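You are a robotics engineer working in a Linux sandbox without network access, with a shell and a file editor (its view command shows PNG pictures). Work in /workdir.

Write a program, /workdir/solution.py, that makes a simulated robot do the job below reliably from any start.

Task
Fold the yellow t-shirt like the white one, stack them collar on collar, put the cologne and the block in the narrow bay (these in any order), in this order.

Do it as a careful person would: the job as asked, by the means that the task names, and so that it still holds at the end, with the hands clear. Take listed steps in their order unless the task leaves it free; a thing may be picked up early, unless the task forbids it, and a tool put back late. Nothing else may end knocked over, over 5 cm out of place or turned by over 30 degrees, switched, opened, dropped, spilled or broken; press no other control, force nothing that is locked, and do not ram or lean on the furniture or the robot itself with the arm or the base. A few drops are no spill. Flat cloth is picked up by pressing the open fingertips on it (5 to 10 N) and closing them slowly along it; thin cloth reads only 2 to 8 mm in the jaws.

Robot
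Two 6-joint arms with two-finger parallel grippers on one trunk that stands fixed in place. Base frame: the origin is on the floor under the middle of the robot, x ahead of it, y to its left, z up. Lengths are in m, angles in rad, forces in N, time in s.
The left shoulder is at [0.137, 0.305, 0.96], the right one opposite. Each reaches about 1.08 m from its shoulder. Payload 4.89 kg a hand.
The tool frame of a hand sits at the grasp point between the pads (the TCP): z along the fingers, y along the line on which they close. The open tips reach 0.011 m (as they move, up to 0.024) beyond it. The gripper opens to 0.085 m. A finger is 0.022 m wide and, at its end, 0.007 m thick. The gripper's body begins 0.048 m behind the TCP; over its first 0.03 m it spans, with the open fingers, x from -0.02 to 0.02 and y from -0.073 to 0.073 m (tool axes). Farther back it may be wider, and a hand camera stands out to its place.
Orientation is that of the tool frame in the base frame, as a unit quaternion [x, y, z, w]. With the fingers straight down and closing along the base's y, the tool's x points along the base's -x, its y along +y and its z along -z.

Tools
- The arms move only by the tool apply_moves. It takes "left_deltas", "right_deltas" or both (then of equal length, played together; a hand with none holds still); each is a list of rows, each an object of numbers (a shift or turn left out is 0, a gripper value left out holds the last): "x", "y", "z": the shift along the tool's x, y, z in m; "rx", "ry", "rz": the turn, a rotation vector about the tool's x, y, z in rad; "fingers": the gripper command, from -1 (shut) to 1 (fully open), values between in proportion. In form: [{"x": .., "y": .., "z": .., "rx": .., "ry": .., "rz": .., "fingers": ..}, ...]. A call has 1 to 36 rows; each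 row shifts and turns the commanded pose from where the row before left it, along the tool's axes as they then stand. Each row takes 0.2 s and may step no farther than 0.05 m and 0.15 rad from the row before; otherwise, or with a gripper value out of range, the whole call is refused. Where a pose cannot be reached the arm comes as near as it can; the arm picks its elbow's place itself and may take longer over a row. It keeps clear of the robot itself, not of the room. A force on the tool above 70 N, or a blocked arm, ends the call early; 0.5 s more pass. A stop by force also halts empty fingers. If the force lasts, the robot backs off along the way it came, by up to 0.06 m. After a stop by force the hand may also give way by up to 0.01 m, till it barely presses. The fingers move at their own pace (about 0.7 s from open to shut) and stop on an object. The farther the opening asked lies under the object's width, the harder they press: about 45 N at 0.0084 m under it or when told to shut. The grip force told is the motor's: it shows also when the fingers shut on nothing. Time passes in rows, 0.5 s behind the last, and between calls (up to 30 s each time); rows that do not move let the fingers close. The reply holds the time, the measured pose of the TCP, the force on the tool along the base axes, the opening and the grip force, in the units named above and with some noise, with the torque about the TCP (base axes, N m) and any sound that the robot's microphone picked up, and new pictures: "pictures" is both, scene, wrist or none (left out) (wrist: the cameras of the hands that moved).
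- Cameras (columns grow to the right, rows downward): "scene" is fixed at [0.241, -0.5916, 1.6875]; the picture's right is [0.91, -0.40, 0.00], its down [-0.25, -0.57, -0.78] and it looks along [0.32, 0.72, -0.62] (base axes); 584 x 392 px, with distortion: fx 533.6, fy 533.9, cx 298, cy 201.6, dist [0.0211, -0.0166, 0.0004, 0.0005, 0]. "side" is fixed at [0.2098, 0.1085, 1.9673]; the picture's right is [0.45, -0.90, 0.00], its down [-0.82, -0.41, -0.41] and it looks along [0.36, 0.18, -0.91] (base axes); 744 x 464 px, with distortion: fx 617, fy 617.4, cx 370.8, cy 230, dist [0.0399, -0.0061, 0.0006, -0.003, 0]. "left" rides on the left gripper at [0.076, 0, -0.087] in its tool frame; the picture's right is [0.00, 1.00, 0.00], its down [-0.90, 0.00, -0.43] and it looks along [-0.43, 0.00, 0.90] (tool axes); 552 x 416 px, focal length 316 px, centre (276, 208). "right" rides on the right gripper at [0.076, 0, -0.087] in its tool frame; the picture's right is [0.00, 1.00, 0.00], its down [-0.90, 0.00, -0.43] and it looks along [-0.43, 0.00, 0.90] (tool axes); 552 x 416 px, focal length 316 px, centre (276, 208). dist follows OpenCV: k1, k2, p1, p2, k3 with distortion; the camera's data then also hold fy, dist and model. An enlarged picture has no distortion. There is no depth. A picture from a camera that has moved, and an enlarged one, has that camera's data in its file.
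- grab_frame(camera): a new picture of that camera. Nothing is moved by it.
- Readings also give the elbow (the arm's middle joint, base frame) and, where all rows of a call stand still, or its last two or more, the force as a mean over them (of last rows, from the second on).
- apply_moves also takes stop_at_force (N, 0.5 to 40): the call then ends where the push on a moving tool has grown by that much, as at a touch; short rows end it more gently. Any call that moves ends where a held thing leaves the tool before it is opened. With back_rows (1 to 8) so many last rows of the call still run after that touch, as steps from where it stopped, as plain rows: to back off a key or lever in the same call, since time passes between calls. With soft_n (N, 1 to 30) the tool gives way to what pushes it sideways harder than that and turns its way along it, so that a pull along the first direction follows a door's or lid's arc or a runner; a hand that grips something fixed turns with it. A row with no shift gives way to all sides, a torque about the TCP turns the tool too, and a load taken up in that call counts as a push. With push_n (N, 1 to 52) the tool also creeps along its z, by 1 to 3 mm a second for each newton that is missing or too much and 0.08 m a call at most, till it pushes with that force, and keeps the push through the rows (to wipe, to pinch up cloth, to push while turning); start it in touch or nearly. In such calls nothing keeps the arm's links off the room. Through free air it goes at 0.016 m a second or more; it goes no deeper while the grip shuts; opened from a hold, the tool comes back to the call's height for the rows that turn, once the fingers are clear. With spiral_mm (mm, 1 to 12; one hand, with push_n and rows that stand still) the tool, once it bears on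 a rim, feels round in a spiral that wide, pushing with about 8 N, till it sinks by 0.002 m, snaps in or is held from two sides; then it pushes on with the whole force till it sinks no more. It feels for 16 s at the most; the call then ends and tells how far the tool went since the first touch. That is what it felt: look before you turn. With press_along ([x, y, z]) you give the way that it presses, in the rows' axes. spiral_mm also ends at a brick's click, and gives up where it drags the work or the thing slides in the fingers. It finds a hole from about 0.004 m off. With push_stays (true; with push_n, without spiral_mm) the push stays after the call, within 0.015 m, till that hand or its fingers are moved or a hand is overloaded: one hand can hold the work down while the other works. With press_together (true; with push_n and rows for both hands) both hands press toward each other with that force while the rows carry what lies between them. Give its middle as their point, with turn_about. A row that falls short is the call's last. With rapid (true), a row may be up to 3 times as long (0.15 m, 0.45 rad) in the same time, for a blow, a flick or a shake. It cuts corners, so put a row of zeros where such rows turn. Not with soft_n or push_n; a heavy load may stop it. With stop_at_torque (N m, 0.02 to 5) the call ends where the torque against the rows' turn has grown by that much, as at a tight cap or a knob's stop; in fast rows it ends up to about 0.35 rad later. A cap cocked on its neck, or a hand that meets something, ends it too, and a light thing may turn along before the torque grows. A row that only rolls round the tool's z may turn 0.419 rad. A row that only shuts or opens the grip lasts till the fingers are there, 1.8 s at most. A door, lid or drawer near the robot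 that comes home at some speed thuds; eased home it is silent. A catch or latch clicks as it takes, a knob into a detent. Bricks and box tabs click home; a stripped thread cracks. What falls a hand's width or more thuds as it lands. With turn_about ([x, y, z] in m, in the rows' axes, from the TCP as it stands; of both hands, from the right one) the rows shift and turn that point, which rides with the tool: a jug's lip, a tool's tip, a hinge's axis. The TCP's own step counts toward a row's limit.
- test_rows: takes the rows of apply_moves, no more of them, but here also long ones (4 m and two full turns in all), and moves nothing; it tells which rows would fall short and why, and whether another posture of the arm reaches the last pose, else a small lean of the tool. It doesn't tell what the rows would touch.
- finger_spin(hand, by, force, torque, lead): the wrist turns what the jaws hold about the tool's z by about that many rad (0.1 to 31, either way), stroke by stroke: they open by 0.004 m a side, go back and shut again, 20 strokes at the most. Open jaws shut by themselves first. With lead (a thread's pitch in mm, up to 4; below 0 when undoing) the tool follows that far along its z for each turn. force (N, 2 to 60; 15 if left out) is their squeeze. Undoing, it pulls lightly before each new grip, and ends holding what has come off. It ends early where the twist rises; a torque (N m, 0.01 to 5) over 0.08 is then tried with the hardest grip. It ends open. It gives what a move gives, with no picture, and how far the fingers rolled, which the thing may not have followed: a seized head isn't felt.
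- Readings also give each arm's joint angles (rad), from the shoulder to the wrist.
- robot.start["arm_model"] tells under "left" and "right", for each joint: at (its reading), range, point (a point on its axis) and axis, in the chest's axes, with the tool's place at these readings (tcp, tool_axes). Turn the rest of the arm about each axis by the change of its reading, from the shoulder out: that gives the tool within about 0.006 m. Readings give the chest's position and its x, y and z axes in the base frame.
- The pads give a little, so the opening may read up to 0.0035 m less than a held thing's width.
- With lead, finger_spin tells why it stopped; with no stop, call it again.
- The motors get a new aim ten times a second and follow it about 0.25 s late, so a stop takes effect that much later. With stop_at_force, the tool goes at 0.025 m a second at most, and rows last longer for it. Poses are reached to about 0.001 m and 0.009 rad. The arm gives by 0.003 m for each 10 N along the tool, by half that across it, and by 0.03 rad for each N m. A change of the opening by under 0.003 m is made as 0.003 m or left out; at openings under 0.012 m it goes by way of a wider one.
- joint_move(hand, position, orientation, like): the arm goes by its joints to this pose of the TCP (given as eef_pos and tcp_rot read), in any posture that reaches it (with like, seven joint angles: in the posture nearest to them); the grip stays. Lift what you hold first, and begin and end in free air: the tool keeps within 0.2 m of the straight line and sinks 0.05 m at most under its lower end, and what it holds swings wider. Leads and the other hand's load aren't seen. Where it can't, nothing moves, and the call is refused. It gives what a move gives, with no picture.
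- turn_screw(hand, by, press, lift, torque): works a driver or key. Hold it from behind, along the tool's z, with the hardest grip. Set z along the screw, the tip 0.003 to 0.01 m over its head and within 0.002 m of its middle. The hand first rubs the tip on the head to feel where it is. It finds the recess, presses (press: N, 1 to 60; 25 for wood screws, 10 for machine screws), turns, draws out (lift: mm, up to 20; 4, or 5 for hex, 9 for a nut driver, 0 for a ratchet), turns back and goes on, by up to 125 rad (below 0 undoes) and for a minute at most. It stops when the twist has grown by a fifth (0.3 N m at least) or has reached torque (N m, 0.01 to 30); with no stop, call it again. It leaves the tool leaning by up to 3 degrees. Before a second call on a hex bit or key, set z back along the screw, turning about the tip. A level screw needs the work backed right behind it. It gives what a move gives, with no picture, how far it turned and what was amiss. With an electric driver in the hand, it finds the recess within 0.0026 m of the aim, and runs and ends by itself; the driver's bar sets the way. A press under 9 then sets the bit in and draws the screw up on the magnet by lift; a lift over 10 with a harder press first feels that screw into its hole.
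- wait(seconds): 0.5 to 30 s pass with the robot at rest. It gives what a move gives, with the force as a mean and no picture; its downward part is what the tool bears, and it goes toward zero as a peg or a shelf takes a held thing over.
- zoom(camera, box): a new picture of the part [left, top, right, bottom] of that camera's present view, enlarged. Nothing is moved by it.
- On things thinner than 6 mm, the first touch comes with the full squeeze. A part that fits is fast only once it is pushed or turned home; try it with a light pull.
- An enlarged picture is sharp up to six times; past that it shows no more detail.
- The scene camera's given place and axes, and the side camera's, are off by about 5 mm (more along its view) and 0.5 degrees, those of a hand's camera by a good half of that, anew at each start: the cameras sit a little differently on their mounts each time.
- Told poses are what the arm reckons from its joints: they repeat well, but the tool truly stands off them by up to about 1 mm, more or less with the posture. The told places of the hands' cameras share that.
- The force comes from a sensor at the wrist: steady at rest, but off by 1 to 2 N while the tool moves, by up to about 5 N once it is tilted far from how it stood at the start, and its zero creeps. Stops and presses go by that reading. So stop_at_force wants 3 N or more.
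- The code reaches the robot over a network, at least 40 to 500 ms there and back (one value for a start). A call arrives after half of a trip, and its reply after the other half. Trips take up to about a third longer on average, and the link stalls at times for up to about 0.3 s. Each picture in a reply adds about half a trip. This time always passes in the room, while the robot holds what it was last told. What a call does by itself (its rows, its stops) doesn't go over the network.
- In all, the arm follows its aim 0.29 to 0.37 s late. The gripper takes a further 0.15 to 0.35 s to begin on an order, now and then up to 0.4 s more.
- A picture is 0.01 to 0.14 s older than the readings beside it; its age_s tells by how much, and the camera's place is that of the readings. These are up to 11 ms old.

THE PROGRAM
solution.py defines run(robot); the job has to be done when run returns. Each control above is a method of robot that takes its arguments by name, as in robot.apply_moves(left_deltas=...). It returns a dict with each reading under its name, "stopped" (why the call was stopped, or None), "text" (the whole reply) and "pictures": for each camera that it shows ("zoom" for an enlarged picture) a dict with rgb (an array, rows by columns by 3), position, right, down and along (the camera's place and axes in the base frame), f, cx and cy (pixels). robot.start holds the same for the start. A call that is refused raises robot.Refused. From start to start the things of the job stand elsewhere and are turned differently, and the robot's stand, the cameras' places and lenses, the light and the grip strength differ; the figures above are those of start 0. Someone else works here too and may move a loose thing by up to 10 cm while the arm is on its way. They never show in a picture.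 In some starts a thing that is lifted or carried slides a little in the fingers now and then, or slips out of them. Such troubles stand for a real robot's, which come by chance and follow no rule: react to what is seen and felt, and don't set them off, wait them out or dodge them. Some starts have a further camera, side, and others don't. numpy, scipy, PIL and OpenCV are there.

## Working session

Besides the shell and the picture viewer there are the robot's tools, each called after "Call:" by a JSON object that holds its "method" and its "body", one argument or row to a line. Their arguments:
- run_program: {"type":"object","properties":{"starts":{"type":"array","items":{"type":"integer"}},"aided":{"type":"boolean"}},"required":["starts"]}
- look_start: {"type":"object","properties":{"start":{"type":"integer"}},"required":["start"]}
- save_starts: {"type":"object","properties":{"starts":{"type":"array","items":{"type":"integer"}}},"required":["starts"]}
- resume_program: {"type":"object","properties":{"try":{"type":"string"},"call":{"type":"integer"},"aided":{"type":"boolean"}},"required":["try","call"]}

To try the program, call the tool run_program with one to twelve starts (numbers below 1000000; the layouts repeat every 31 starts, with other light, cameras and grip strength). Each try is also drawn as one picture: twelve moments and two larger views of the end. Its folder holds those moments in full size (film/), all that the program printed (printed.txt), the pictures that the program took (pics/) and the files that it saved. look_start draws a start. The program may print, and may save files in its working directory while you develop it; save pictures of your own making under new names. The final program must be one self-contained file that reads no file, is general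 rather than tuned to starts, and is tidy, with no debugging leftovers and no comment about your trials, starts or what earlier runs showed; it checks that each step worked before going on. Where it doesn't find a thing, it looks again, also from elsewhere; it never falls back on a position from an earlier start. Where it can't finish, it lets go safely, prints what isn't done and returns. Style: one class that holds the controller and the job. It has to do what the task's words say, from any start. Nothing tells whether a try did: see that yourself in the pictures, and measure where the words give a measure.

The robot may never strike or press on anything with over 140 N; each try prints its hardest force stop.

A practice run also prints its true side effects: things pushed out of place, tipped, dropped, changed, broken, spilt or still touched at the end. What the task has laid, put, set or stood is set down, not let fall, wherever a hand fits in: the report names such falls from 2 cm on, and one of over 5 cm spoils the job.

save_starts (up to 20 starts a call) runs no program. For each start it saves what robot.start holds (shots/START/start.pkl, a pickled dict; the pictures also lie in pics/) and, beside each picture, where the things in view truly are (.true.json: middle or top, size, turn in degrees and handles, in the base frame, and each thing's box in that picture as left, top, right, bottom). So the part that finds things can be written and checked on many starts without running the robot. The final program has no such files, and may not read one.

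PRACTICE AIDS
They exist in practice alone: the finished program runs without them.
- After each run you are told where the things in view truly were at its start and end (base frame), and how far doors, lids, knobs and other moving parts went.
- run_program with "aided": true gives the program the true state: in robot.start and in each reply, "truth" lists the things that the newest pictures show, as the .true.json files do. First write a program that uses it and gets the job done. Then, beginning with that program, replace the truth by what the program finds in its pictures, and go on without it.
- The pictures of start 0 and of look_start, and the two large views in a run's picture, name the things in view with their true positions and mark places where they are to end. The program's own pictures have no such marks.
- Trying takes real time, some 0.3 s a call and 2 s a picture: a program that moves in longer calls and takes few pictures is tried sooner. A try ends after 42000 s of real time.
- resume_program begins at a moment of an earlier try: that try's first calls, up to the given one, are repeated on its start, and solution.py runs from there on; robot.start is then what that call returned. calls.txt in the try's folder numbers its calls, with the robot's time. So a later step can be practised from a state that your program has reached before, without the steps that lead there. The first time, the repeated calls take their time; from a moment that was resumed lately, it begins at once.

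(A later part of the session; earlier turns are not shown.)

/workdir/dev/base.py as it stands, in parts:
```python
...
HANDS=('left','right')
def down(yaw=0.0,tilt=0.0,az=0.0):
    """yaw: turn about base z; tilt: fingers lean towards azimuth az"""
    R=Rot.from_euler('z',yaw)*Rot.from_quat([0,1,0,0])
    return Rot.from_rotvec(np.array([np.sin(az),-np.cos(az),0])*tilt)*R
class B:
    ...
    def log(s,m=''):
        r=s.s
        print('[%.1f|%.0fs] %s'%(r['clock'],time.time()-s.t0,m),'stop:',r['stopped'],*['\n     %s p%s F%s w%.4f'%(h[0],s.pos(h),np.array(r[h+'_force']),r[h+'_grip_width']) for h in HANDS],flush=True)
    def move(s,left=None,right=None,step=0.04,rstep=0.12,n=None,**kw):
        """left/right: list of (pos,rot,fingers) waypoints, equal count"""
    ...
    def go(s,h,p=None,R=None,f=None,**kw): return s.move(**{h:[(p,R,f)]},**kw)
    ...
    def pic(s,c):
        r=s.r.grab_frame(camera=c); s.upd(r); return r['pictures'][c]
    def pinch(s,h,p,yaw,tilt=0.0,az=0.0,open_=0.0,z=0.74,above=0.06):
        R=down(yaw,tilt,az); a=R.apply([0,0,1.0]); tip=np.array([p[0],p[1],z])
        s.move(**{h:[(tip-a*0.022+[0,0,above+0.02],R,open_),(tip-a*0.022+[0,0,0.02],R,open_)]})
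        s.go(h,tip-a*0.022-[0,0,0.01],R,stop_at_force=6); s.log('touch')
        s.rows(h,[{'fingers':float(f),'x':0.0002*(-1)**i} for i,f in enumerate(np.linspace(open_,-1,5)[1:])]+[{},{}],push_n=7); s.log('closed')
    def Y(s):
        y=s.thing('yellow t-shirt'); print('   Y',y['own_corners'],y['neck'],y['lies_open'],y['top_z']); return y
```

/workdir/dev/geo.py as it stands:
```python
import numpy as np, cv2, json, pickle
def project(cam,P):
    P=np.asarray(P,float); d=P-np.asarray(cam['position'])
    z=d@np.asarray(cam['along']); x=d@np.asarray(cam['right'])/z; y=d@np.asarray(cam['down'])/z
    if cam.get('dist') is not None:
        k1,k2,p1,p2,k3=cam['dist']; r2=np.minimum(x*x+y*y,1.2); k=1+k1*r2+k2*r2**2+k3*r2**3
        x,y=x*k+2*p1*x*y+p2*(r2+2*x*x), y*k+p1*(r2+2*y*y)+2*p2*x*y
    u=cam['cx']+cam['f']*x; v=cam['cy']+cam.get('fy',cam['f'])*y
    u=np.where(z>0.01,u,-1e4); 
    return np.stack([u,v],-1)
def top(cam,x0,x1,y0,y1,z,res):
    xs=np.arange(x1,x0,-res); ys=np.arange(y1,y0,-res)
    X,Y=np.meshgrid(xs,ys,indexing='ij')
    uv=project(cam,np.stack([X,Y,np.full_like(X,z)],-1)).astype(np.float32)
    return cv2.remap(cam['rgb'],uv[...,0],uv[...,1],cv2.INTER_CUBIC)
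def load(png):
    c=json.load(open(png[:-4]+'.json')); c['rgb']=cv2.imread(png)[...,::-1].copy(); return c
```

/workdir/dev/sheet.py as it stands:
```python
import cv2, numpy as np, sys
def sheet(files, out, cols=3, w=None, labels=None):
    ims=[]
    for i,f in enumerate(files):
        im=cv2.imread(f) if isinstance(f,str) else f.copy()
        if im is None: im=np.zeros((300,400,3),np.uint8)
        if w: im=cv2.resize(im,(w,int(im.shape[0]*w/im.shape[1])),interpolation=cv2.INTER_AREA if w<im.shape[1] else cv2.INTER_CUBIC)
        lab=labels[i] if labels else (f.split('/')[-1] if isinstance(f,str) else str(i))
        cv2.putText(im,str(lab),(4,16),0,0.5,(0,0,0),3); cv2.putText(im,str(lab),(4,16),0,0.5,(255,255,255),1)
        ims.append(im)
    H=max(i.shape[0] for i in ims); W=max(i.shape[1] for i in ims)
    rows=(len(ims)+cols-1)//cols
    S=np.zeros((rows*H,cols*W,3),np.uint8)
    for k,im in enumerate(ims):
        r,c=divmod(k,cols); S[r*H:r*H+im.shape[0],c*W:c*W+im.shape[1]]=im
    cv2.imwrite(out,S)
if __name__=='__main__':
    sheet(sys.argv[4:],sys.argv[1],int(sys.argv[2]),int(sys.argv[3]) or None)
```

View /workdir/view/a.png

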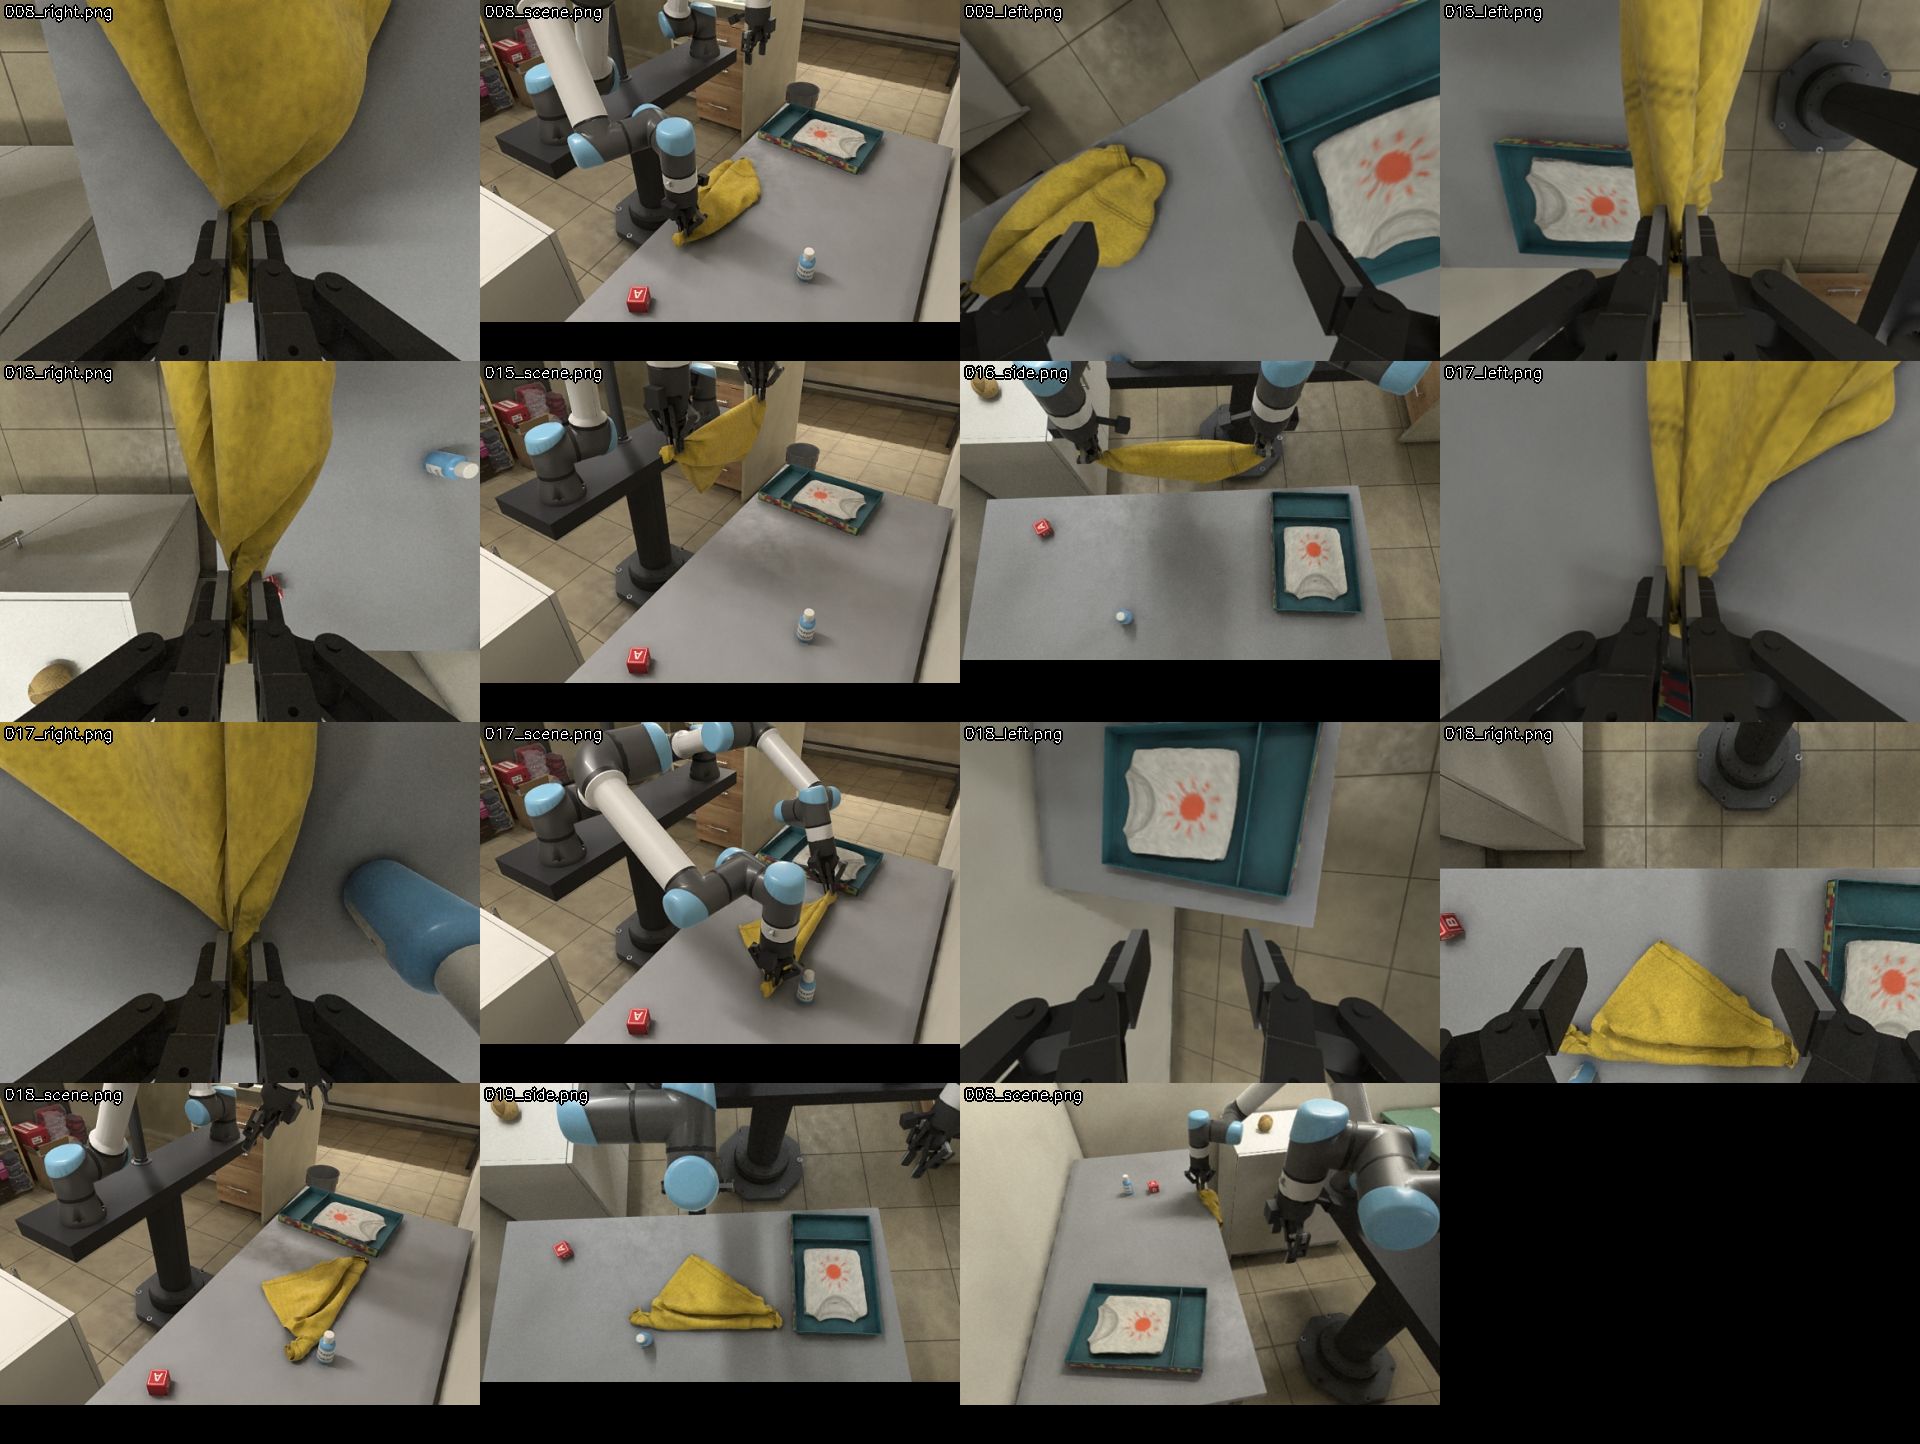

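```bash
cd /workdir; cat > dev/kin.py <<'E'
class Arm:
    """Closed-form kinematics of one six-joint arm, measured off the robot's own arm model."""
    def __init__(self, start, hand):
        model = start['arm_model'][hand]
        point = np.array(model['point'])[[0, 1, 3, 4, 5, 6]] + start['chest position']
        axis = np.array(model['axis'])[[0, 1, 3, 4, 5, 6]]
        self.limits = np.array(model['range'])[[0, 1, 3, 4, 5, 6]]
        self.base = point[0]
        self.side = -np.sign(axis[0][2])
        normal = axis[1]
        flat = lambda v: np.linalg.norm(v - normal * (v @ normal))
        self.upper, self.fore = flat(point[2] - point[1]), flat(point[3] - point[2])
        self.offset = (point[5] - point[0]) @ normal
        self.wrist = flat(point[5] - point[4]) if abs(axis[4] @ axis[5]) > 0.5 else abs((point[5] - point[4]) @ axis[4])
        tcp = np.array(model['tcp']) + start['chest position']
        self.tool = abs((tcp - point[4]) @ axis[5])
    def solve(self, p, R):
        """p (...,3), R (...,3,3) -> joints (...,6), spare reach (...), link points (...,5,3)"""
        p = np.asarray(p, float); z = R[..., 2]
        centre = p - self.tool * z
        d = centre - self.base
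        r = np.maximum(np.hypot(d[..., 0], d[..., 1]), abs(self.offset) + 1e-6)
        phi = np.arctan2(d[..., 1], d[..., 0]) - np.arcsin(self.offset / r)
        zero = np.zeros_like(phi)
        e = np.stack([np.cos(phi), np.sin(phi), zero], -1)
        n = np.stack([-np.sin(phi), np.cos(phi), zero], -1)
        a5 = np.cross(z, n)
        a5 /= np.maximum(np.linalg.norm(a5, axis=-1, keepdims=True), 1e-9)
        w1 = centre - self.wrist * a5
        u, v = ((w1 - self.base) * e).sum(-1), w1[..., 2] - self.base[2]
        dist = np.hypot(u, v)
        q3 = np.arccos(np.clip((dist ** 2 - self.upper ** 2 - self.fore ** 2) / (2 * self.upper * self.fore), -1, 1))
        q2 = np.arctan2(u, v) - np.arctan2(self.fore * np.sin(q3), self.upper + self.fore * np.cos(q3))
        pitch = np.arctan2((a5 * e).sum(-1), a5[..., 2])
        q4 = (q2 + q3 - pitch + np.pi / 2 + 1.3) % (2 * np.pi) - 1.3
        q5 = np.arccos(np.clip(-self.side * (z * n).sum(-1), -1, 1))
        x = R[..., 0]
        q6 = self.side * np.arctan2((np.cross(-a5, x) * -z).sum(-1), (-a5 * x).sum(-1))
        q = np.stack([-self.side * phi, q2, q3, q4, q5, q6], -1)
        elbow = self.base + self.upper * (e * np.sin(q2)[..., None] + np.array([0, 0, 1.0]) * np.cos(q2)[..., None])
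        links = np.stack([elbow, w1 - self.offset * n, w1, centre, p], -2)
        return q, self.upper + self.fore - dist, links
E
cat > dev/t_kin.py <<'E'
import pickle,re
exec(open('dev/base.py').read()); exec(open('dev/kin.py').read())
for i in (0,4,9):
    s=pickle.load(open(f'shots/{i}/start.pkl','rb'))
    for h in HANDS:
        a=Arm(s,h); q,sp,l=a.solve(s[h+'_eef_pos'],Rot.from_quat(s[h+'_tcp_rot']).as_matrix()); print(h,q,sp,l[0],s[h+'_joint angles'],s[h+'_elbow'])
print(vars(a))
E
python3 dev/t_kin.py
cat > dev/e3.py <<'E'
import pickle
def run(robot):
    b=B(robot); print(robot.start.keys()); y=b.Y()
    def jl():
        for h in HANDS: print(h,b.s[h+'_eef_pos'],b.s[h+'_tcp_rot'],b.s[h+'_joint angles'])
    p=np.array(y['own_corners'][3]); p[:2]+=[-0.005,0.012]
    q=np.array(y['own_corners'][0]); q[:2]+=[0.02,0.0]
    b.move(right=[([0.8,-0.55,0.95],down(-np.pi/2))],left=[([0.65,-0.2,0.95],down(-0.8,0.7,-0.8))]); jl()
    b.pinch('right',p,-np.pi/2)
    b.go('right',[0.85,-0.52,0.83]); y=b.Y()
    q=np.array(y['own_corners'][0]); d=np.array(y['centre'])[:2]-q[:2]; d/=np.linalg.norm(d); q[:2]+=d*0.02
    b.pinch('left',q,-0.8,0.7,-0.8); jl()
    b.move(left=[([0.68,-0.28,1.0],None),([0.62,-0.16,1.22],down(-0.3,0.3,-0.8))],right=[([0.8,-0.48,1.0],None),([0.62,-0.40,1.22],down(0.3,0.3,1.57))],pictures='both'); b.log('both'); b.Y(); b.pic('side');jl()
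    b.move(left=[([0.48,-0.16,1.2],None),([0.48,-0.16,0.88],None),([0.62,-0.16,0.8],None),([0.92,-0.16,0.79],down(-0.3,0.75,-0.5))],right=[([0.48,-0.4,1.2],None),([0.48,-0.4,0.88],None),([0.62,-0.4,0.8],None),([0.92,-0.4,0.79],None)],pictures='both'); b.log('laid'); b.Y();jl()
    b.move(left=[(None,None,0.0),(None,None,0.0),(None,None,0.0),([0.88,-0.1,0.9],None),([0.6,0.2,1.1],None)],right=[(None,None,0.0),(None,None,0.0),(None,None,0.0),([0.9,-0.42,0.92],None),([0.72,-0.3,1.2],down(0,0.1,np.pi),1.0)],pictures='both'); b.log('free'); b.Y(); b.pic('side');jl()
E
cat dev/base.py dev/e3.py > solution.py
```

```text
left [-0.588 -0.063  1.952  1.888  1.571 -0.588] 0.3581866163684765 [0.038 0.405 1.384] [-0.59, -0.063, 0.0, 1.953, 1.888, 1.571, -0.59] [0.0409, 0.3989, 1.3839]
right [-0.444 -0.315  1.96   1.645  1.573 -0.446] 0.36095714776465476 [-0.059 -0.363  1.364] [-0.443, -0.316, 0.0, 1.96, 1.646, 1.571, -0.445] [-0.0561, -0.3569, 1.364]
left [0.51  0.398 1.374 1.77  1.57  0.512] 0.18486196802008292 [0.204 0.34  1.352] [0.511, 0.398, 0.0, 1.374, 1.77, 1.571, 0.511] [0.2001, 0.3331, 1.352]
right [-0.433 -0.237  2.046  1.809  1.571 -0.435] 0.3905444390396551 [-0.03  -0.378  1.373] [-0.435, -0.237, 0.0, 2.047, 1.81, 1.571, -0.436] [-0.028, -0.3721, 1.3731]
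left [0.612 0.255 1.377 1.633 1.569 0.612] 0.1856425553324632 [0.148 0.358 1.371] [0.613, 0.255, 0.0, 1.375, 1.632, 1.571, 0.613] [0.1438, 0.3531, 1.3711]
right [-0.722 -0.334  2.212  1.88   1.572 -0.722] 0.449559626314164 [-0.044 -0.328  1.362] [-0.724, -0.333, 0.0, 2.213, 1.88, 1.571, -0.723] [-0.0398, -0.3218, 1.361]
{'limits': array([[-2.967,  2.967],
       [-1.658,  1.955],
       [ 0.035,  2.862],
       [-1.152,  4.765],
       [-2.967,  2.967],
       [-3.054,  3.054]]), 'base': array([ 0.06, -0.42,  0.96]), 'side': np.float64(-1.0), 'upper': np.float64(0.4250049132355909), 'fore': np.float64(0.3919480147065527), 'offset': np.float64(0.13397312999999997), 'wrist': np.float64(0.10002858), 'tool': np.float64(0.2420449)}
```

Call:
{"method": "resume_program", "body": {
  "try": "005_start4",
  "call": 15,
  "aided": true
}}

```text
start 4: the program ran to its end; ended at 98 s after 13 calls; force stops 0; side effects: none; picture: runs/006_start4/film.png
truly, at the start (base frame, m): yellow t-shirt middle [0.735, -0.361, 0.766], its own corners (two of the hem, then the upper outer ends) [[0.753, -0.366, 0.741], [0.713, -0.312, 0.741], [0.688, -0.279, 0.745], [0.808, -0.427, 0.741]], the middle of its top edge [0.722, -0.247, 0.741], 24% lying open; cologne middle [0.953, -0.48, 0.785], turned 9.0 degrees; narrow bay top [0.639, 0.096, 0.744], turned -4.0 degrees; block middle [0.678, -0.736, 0.76], turned -150.0 degrees; teal gift tray middle [0.779, 0.087, 0.757], turned -94.0 degrees; folded white t-shirt middle [0.817, 0.085, 0.754], turned -94.0 degrees
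truly, at the end (base frame, m): yellow t-shirt middle [0.761, -0.303, 0.744], its own corners (two of the hem, then the upper outer ends) [[0.944, -0.155, 0.759], [0.691, -0.067, 0.742], [0.547, -0.357, 0.679], [0.951, -0.394, 0.759]], the middle of its top edge [0.708, -0.379, 0.746], 75% lying open; cologne middle [0.954, -0.48, 0.785], turned 9.0 degrees; narrow bay top [0.639, 0.096, 0.744], turned -4.0 degrees; block middle [0.678, -0.736, 0.76], turned -150.0 degrees; teal gift tray middle [0.779, 0.087, 0.757], turned -94.0 degrees; folded white t-shirt middle [0.817, 0.085, 0.754], turned -94.0 degrees
199  0.949] F[0.5 2.  2.1] w0.0432 
     r p[ 0.87  -0.482  0.768] F[-0.3  0.4  2.6] w0.0424
[62.4|86s] closed stop: None 
     l p[ 0.651 -0.199  0.949] F[0.4 2.  2.5] w0.0432 
     r p[ 0.87  -0.482  0.769] F[ 1.4 -0.1  6.4] w0.0031
   Y [[0.69, -0.339, 0.745], [0.888, -0.155, 0.748], [0.949, -0.137, 0.755], [0.847, -0.536, 0.814]] [0.805, -0.318, 0.742] 0.4 0.824
[67.7|168s] touch stop: stopped in row 1 (left hand): the force on the tool changed by as much as was asked; the commanded pose now lies on the row's line, as far along as the tool got 
     l p[ 0.7   -0.328  0.765] F[0.9 2.9 3.3] w0.0432 
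     r p[ 0.849 -0.52   0.826] F[0.2 0.2 0.2] w0.0031
[80.0|307s] closed stop: None 
     l p[ 0.701 -0.328  0.766] F[1.5 3.2 6.8] w0.0036 
     r p[ 0.849 -0.52   0.826] F[0.2 0.3 0.1] w0.0031
left [0.7014, -0.328, 0.7661] [0.364, 0.865, -0.132, 0.319] [0.714, 1.267, 0.0, 0.843, 2.813, 1.52, -0.065]
right [0.849, -0.5198, 0.8263] [0.708, 0.706, -0.002, 0.001] [-0.293, 0.881, 0.0, 1.117, 1.997, 1.574, 1.281]
[85.3|366s] both stop: None 
     l p[ 0.624 -0.16   1.218] F[-0.3  1.7  1.2] w0.0036 
     r p[ 0.621 -0.4    1.221] F[-1.1  0.6  0.7] w0.0029
   Y [[0.619, -0.162, 1.198], [0.572, -0.114, 0.93], [0.648, -0.343, 0.764], [0.64, -0.392, 1.211]] [0.565, -0.411, 0.977] 0.15 1.222
left [0.6238, -0.1598, 1.2176] [0.149, 0.978, -0.09, 0.115] [0.616, 0.654, 0.0, 0.595, 1.536, 1.515, 0.321]
right [0.6206, -0.4001, 1.2206] [-0.148, 0.978, 0.148, 0.02] [-0.332, 0.154, 0.0, 1.208, 1.257, 1.288, -0.646]
[91.9|434s] laid stop: None 
     l p[ 0.92  -0.161  0.789] F[0.2 2.4 1.7] w0.0036 
     r p[ 0.922 -0.4    0.79 ] F[-2.   0.9  0.4] w0.0029
   Y [[0.925, -0.167, 0.771], [0.691, -0.067, 0.742], [0.543, -0.357, 0.681], [0.941, -0.392, 0.781]] [0.709, -0.38, 0.746] 0.73 0.788
left [0.9201, -0.1614, 0.7894] [0.138, 0.919, -0.129, 0.345] [0.457, 1.414, 0.0, 0.494, 2.662, 1.536, 0.173]
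right [0.9217, -0.4, 0.7904] [-0.147, 0.978, 0.149, 0.02] [-0.216, 1.11, 0.0, 0.773, 1.812, 1.276, -0.525]
[97.4|454s] free stop: None 
     l p[0.6   0.198 1.102] F[1.1 2.2 2.2] w0.0424 
     r p[ 0.718 -0.3    1.199] F[ 0.  -0.3 -0.6] w0.0853
   Y [[0.944, -0.155, 0.759], [0.691, -0.067, 0.742], [0.547, -0.357, 0.679], [0.951, -0.394, 0.759]] [0.708, -0.379, 0.746] 0.75 0.769
left [0.6, 0.1984, 1.1016] [0.139, 0.919, -0.127, 0.347] [0.019, -0.079, 0.0, 2.098, 2.719, 1.246, -0.162]
right [0.7175, -0.3, 1.1989] [-0.002, 0.999, 0.0, -0.048] [-0.019, 0.501, 0.0, 0.768, 1.173, 1.574, -0.024]
```

```bash
cd /workdir; cat runs/006_start4/calls.txt | tr '\n' ';'; python3 dev/sheet.py view/a.png 3 640 $(ls runs/006_start4/pics/*.png | tail -n 9| grep -v left)
```

```text
1 2.8 s apply_moves;2 5.4 s apply_moves;3 7.2 s apply_moves;4 10.6 s apply_moves;5 13.8 s apply_moves;6 18.4 s apply_moves;7 20.4 s apply_moves;8 25.3 s apply_moves;9 27.1 s apply_moves;10 31.1 s apply_moves;11 34.8 s apply_moves;12 35.2 s grab_frame;13 40.7 s apply_moves;14 48.0 s apply_moves;15 48.5 s grab_frame;16 54.2 s apply_moves;17 57.1 s apply_moves;18 58.9 s apply_moves;19 62.4 s apply_moves;20 63.8 s apply_moves;21 66.0 s apply_moves;22 67.7 s apply_moves;23 80.0 s apply_moves;24 85.3 s apply_moves;25 85.8 s grab_frame;26 91.9 s apply_moves;27 97.4 s apply_moves;28 98.1 s grab_frame;
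```

View /workdir/view/a.png

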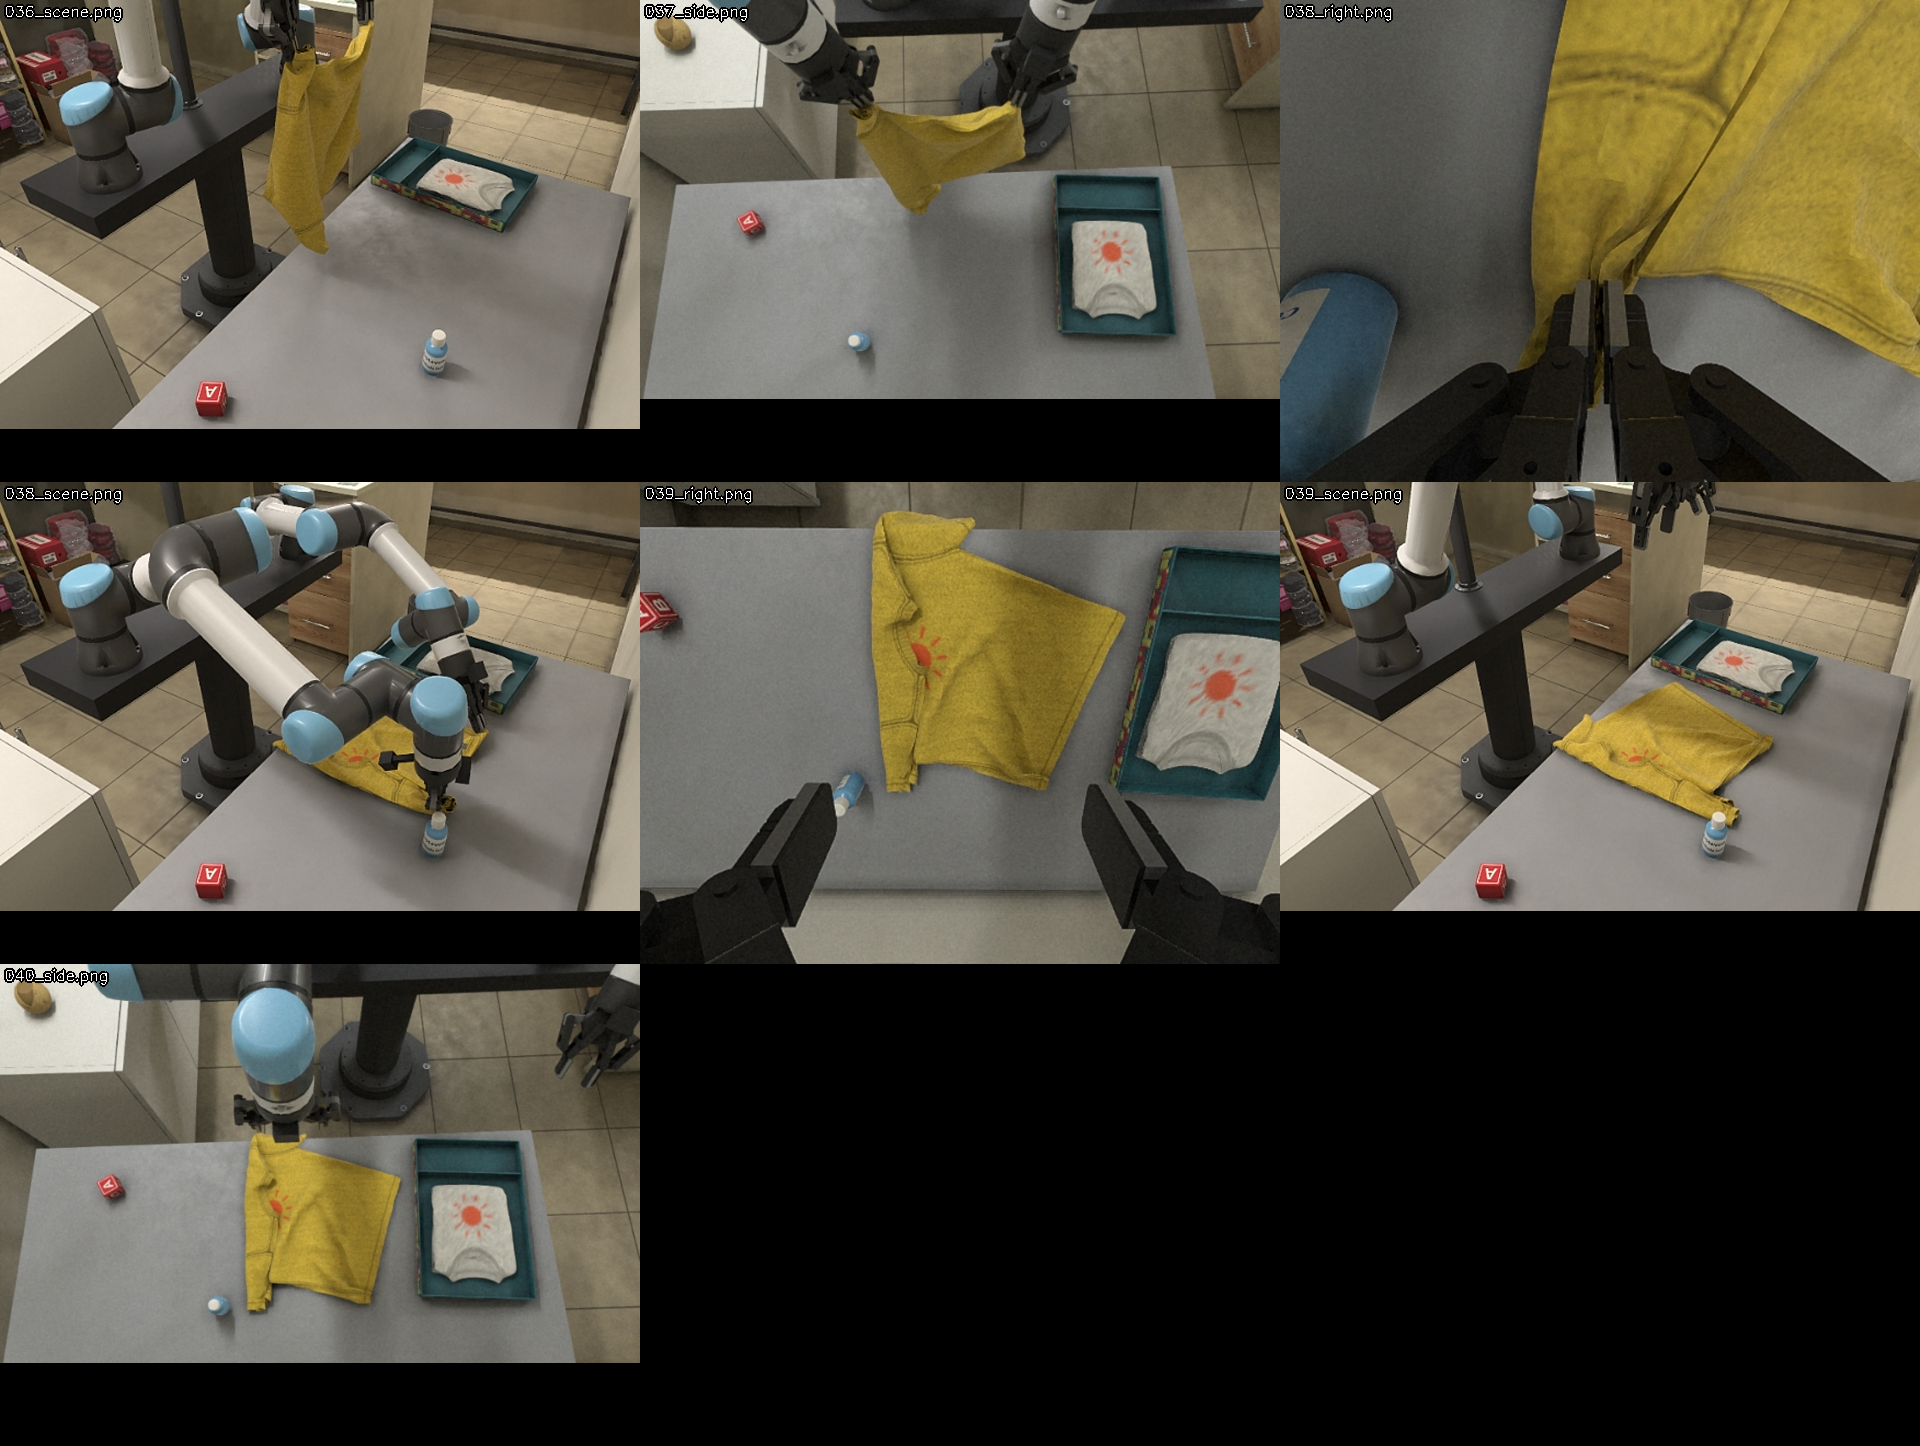

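```bash
cd /workdir; cat > dev/truth.py <<'E'
import json,numpy as np
def truth(i):
    t={}
    for c in ('scene','side','left','right'):
        try:
            for o in json.load(open(f'/workdir/shots/{i}/pics/000_{c}.true.json'))['things']: t[o['name']]=o
        except FileNotFoundError: pass
    return t
E
python3 -c "
import sys; sys.path.insert(0,'dev')
from truth import *
np.set_printoptions(precision=2,suppress=True,linewidth=200)
L=np.array([0.06,0.42]);R=np.array([0.06,-0.42])
for i in range(31):
    t=truth(i); b=t['narrow bay']; a=np.radians(b['yaw']); d=np.array([np.cos(a),np.sin(a)]); bc=np.array(b['top'][:2]); w=bc+0.177*d
    f=lambda p:'%.2f/%.2f'%(np.linalg.norm(p-L),np.linalg.norm(p-R))
    print(i,'yaw',b['yaw'],'collar',f(w+.115*d),'fold',f(w-.115*d),'bay',f(bc),'heap',f(np.array(t['yellow t-shirt']['centre'][:2])),'col',f(np.array(t['cologne']['centre'][:2])),'blk',f(np.array(t['block']['centre'][:2])), np.array(t['folded white t-shirt']['centre'][:2])-w if 'folded white t-shirt' in t else None)
"
python3 -c "
import sys; sys.path.insert(0,'dev')
from geo import *
c=load('runs/006_start4/pics/039_right.png'); a=top(c,0.5,1.02,-0.5,0.25,0.745,0.0006)
for k in range(0,a.shape[0],int(0.05/0.0006+.5)): a[k,:12]=255
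for k in range(0,a.shape[1],int(0.05/0.0006+.5)): a[:12,k]=255
cv2.imwrite('view/a.png',a[...,::-1])"
```

```text
0 yaw 61.0 collar 0.70/1.38 fold 0.51/1.15 bay 0.46/1.09 heap 0.71/1.03 col 0.96/1.02 blk 0.85/0.90 [-0.  0.]
1 yaw 47.0 collar 0.59/1.29 fold 0.36/1.08 bay 0.30/1.02 heap 0.67/1.09 col 0.76/0.89 blk 0.80/1.07 [0. 0.]
2 yaw 64.0 collar 0.70/0.87 fold 0.72/0.66 bay 0.73/0.61 heap 1.03/0.75 col 1.27/0.85 blk 1.24/0.96 [ 0. -0.]
3 yaw 39.0 collar 0.62/1.32 fold 0.39/1.13 bay 0.33/1.08 heap 0.60/0.98 col 0.69/0.90 blk 0.87/0.94 [ 0. -0.]
4 yaw -4.0 collar 0.94/1.00 fold 0.72/0.82 bay 0.66/0.78 heap 1.03/0.68 col 1.27/0.90 blk 1.31/0.69 [0. 0.]
5 yaw 59.0 collar 0.71/1.41 fold 0.50/1.18 bay 0.44/1.12 heap 0.66/1.04 col 0.69/0.93 blk 0.80/1.02 [-0.  0.]
6 yaw -1.0 collar 0.93/1.04 fold 0.72/0.85 bay 0.66/0.81 heap 1.03/0.75 col 1.23/0.80 blk 1.33/0.86 [0. 0.]
7 yaw 43.0 collar 0.64/1.33 fold 0.41/1.12 bay 0.35/1.07 heap 0.75/1.12 col 0.94/1.05 blk 0.81/1.04 [-0.  0.]
8 yaw 54.0 collar 0.62/1.33 fold 0.40/1.11 bay 0.34/1.05 heap 0.66/1.10 col 0.79/0.96 blk 0.87/1.07 [ 0. -0.]
9 yaw 52.0 collar 0.69/0.74 fold 0.71/0.52 bay 0.73/0.46 heap 1.12/0.78 col 1.35/0.96 blk 1.26/0.85 [-0.  0.]
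10 yaw 60.0 collar 0.72/1.38 fold 0.52/1.16 bay 0.47/1.09 heap 0.75/1.15 col 0.81/1.10 blk 0.94/1.10 [0. 0.]
11 yaw 55.0 collar 0.74/0.90 fold 0.72/0.68 bay 0.73/0.62 heap 1.02/0.80 col 1.24/0.89 blk 1.39/1.02 [-0.  0.]
12 yaw 60.0 collar 0.63/0.80 fold 0.65/0.59 bay 0.67/0.53 heap 0.99/0.71 col 1.15/0.75 blk 1.35/0.96 [-0.  0.]
13 yaw 42.0 collar 0.67/1.28 fold 0.45/1.07 bay 0.40/1.01 heap 0.80/1.16 col 0.91/1.18 blk 0.95/1.16 [-0.  0.]
14 yaw 50.0 collar 0.66/1.30 fold 0.46/1.08 bay 0.41/1.02 heap 0.75/1.14 col 0.76/0.94 blk 0.96/1.04 [0. 0.]
15 yaw 6.0 collar 1.07/1.18 fold 0.86/0.98 bay 0.81/0.92 heap 1.01/0.78 col 1.05/0.65 blk 1.24/0.89 None
16 yaw 5.0 collar 1.00/1.09 fold 0.79/0.89 bay 0.74/0.84 heap 1.07/0.76 col 1.15/0.72 blk 1.17/0.66 [0. 0.]
17 yaw 59.0 collar 0.76/1.45 fold 0.55/1.22 bay 0.49/1.16 heap 0.68/1.15 col 0.82/1.01 blk 0.83/1.09 None
18 yaw 63.0 collar 0.69/1.39 fold 0.48/1.17 bay 0.43/1.10 heap 0.65/1.10 col 0.91/1.05 blk 0.79/0.90 [-0.  0.]
19 yaw -13.0 collar 1.09/1.09 fold 0.87/0.92 bay 0.80/0.87 heap 1.12/0.81 col 1.37/0.92 blk 1.30/0.82 None
20 yaw 31.0 collar 0.72/1.37 fold 0.49/1.19 bay 0.43/1.14 heap 0.60/1.11 col 0.76/0.91 blk 0.78/1.07 [ 0. -0.]
21 yaw -1.0 collar 1.01/1.17 fold 0.78/0.99 bay 0.72/0.94 heap 0.97/0.75 col 1.11/0.64 blk 1.23/0.85 None
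22 yaw 60.0 collar 0.71/1.44 fold 0.50/1.21 bay 0.44/1.15 heap 0.62/1.08 col 0.96/1.08 blk 0.82/0.94 [0. 0.]
23 yaw -6.0 collar 0.99/1.05 fold 0.77/0.87 bay 0.71/0.83 heap 1.12/0.80 col 1.30/0.78 blk 1.28/0.85 [-0.  0.]
24 yaw 8.0 collar 0.99/1.10 fold 0.78/0.89 bay 0.73/0.83 heap 1.05/0.86 col 1.10/0.68 blk 1.26/0.78 [0. 0.]
25 yaw 31.0 collar 0.66/1.30 fold 0.43/1.12 bay 0.37/1.07 heap 0.74/1.07 col 0.88/1.00 blk 0.96/0.95 [ 0. -0.]
26 yaw -7.0 collar 1.06/1.08 fold 0.84/0.89 bay 0.78/0.85 heap 0.93/0.73 col 1.25/0.82 blk 1.18/0.68 None
27 yaw 54.0 collar 0.67/1.35 fold 0.46/1.13 bay 0.41/1.07 heap 0.70/1.11 col 0.74/0.92 blk 0.82/0.99 [-0. -0.]
28 yaw 11.0 collar 1.03/1.18 fold 0.83/0.97 bay 0.77/0.91 heap 0.99/0.81 col 1.16/0.80 blk 1.09/0.63 None
29 yaw 11.0 collar 1.01/1.08 fold 0.82/0.86 bay 0.78/0.80 heap 1.04/0.78 col 1.20/0.79 blk 1.09/0.65 None
30 yaw 0.0 collar 1.04/1.02 fold 0.84/0.81 bay 0.79/0.76 heap 1.16/0.80 col 1.21/0.75 blk 1.30/0.71 None
```

View /workdir/view/a.png

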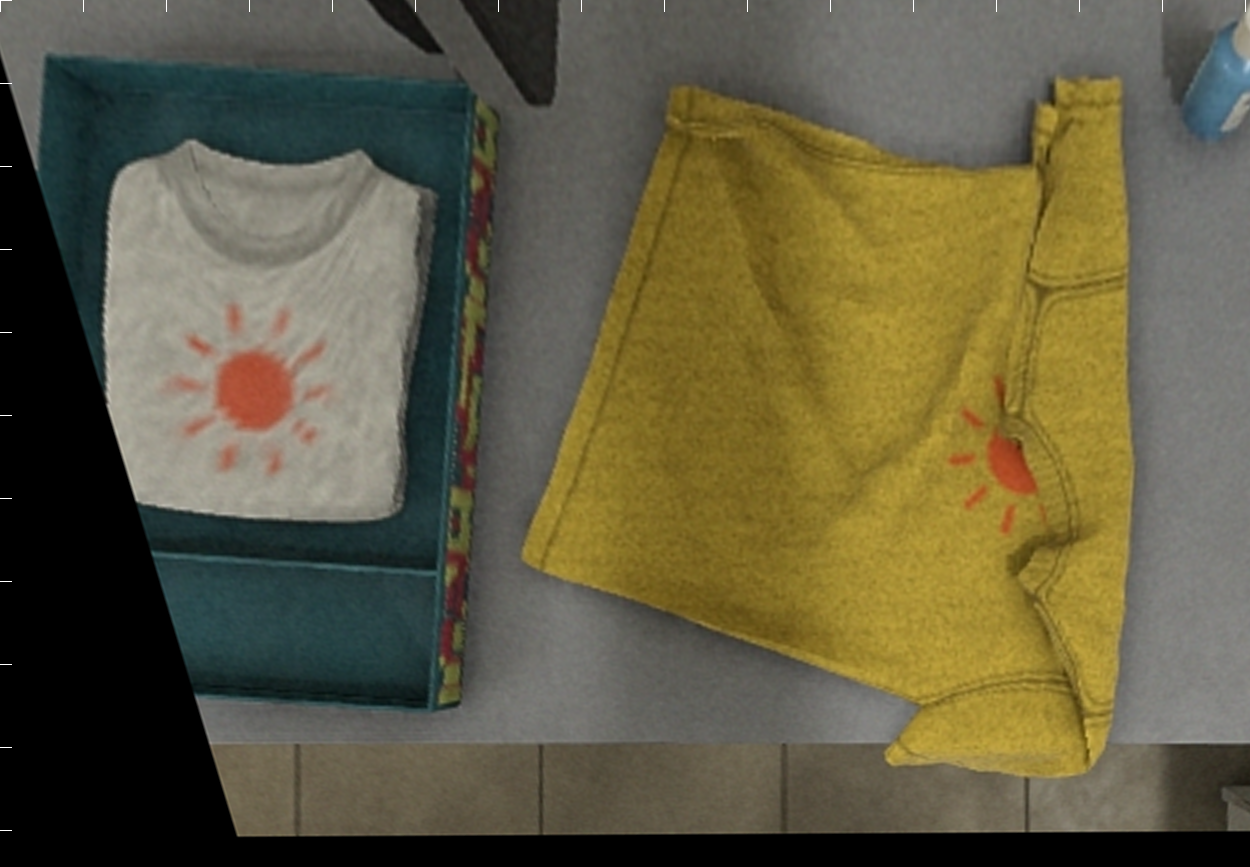

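```bash
cd /workdir; cat > dev/t_col.py <<'E'
import sys; sys.path.insert(0,'dev')
from geo import *; from truth import *
np.set_printoptions(precision=2,suppress=True,linewidth=220)
def samp(cam,p,r=1):
    u,v=project(cam,p); u,v=int(round(u)),int(round(v)); h,w=cam['rgb'].shape[:2]
    if r<=u<w-r and r<=v<h-r: return np.median(cam['rgb'][v-r:v+r+1,u-r:u+r+1].reshape(-1,3),0)
    return np.full(3,np.nan)
for i in range(0,31,2):
    s=pickle.load(open(f'shots/{i}/start.pkl','rb')); t=truth(i)
    for c in ('scene',):
        cam=s['pictures'][c]; y=np.array(t['yellow t-shirt']['centre']); b=np.array(t['narrow bay']['top']); a=np.radians(t['narrow bay']['yaw']); d=np.array([np.cos(a),np.sin(a),0])
        T=samp(cam,y+d*0.17-[0,0,0.026],3)
        print(i,'table',T,'yel',samp(cam,y+[0,0,0.03])/T,'teal',samp(cam,b)/T,'white',samp(cam,b+d*0.22+[0,0,0.02])/T,'col',samp(cam,np.array(t['cologne']['centre'])+[0,0,0.012],0)/T,'blk',samp(cam,t['block']['centre'],2)/T)
E
python3 dev/t_col.py
python3 -c "
import sys; sys.path.insert(0,'dev')
from sheet import sheet
sheet([f'shots/{i}/pics/000_left.png' for i in (1,7,9,12,20,25)],'view/a.png',3,None)"
```

```text
0 table [150. 146. 144.] yel [1.37 1.17 0.52] teal [0.32 0.6  0.63] white [1.22 1.19 1.11] col [0.87 1.16 1.38] blk [1.45 0.63 0.61]
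2 table [131. 129. 121.] yel [1.43 1.22 0.47] teal [0.34 0.56 0.59] white [0.98 0.95 0.88] col [1.73 1.69 1.65] blk [1.38 0.81 0.77]
4 table [150. 145. 139.] yel [1.31 1.13 0.48] teal [0.47 0.63 0.67] white [1.02 0.99 0.93] col [0.94 0.92 0.86] blk [1.36 0.45 0.47]
6 table [144. 137. 132.] yel [1.38 1.2  0.48] teal [0.53 0.69 0.71] white [1.03 1.01 0.95] col [0.76 0.96 1.11] blk [0.9  0.41 0.39]
8 table [163. 159. 152.] yel [1.31 1.12 0.45] teal [0.58 0.77 0.8 ] white [nan nan nan] col [1.12 1.25 1.33] blk [1.26 0.57 0.57]
10 table [141. 142. 142.] yel [1.48 1.27 0.52] teal [0.4  0.63 0.67] white [1.22 1.19 1.1 ] col [0.55 0.78 0.94] blk [1.41 0.54 0.56]
12 table [198. 198. 197.] yel [1.28 1.21 0.55] teal [0.32 0.5  0.52] white [1.08 1.06 0.99] col [0.93 1.19 1.27] blk [1.23 0.65 0.65]
14 table [116. 112. 103.] yel [1.38 1.18 0.48] teal [0.35 0.62 0.67] white [1.36 1.34 1.28] col [1.25 1.38 1.47] blk [1.46 0.38 0.4 ]
16 table [131. 131. 126.] yel [1.27 1.09 0.44] teal [0.44 0.67 0.72] white [1.13 1.11 1.05] col [0.63 0.86 1.02] blk [0.87 0.44 0.43]
18 table [117. 107.  82.] yel [1.29 1.12 0.5 ] teal [0.73 0.62 0.66] white [1.35 1.36 1.6 ] col [0.75 1.15 1.74] blk [1.01 0.45 0.52]
20 table [139. 146. 147.] yel [1.36 1.16 0.5 ] teal [0.34 0.61 0.65] white [1.17 1.15 1.07] col [1.25 1.23 1.18] blk [1.39 0.62 0.63]
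22 table [135. 128. 123.] yel [1.44 1.23 0.51] teal [0.36 0.61 0.64] white [0.99 0.95 0.89] col [1.51 1.51 1.49] blk [1.46 0.62 0.62]
24 table [117. 122. 118.] yel [1.4  1.2  0.48] teal [0.34 0.61 0.66] white [1.1  1.08 1.02] col [1.21 1.34 1.47] blk [1.42 0.39 0.41]
26 table [144. 136. 122.] yel [1.44 1.25 0.5 ] teal [0.36 0.6  0.65] white [1.15 1.15 1.08] col [1.7  1.7  1.66] blk [1.64 1.15 1.11]
28 table [152. 148. 140.] yel [1.3  1.11 0.49] teal [0.38 0.62 0.66] white [1.07 1.05 0.98] col [0.77 1.04 1.23] blk [1.13 0.45 0.44]
30 table [190. 190. 186.] yel [1.26 1.11 0.49] teal [0.38 0.63 0.67] white [1.08 1.06 0.99] col [0.78 1.09 1.31] blk [1.28 0.62 0.63]
```

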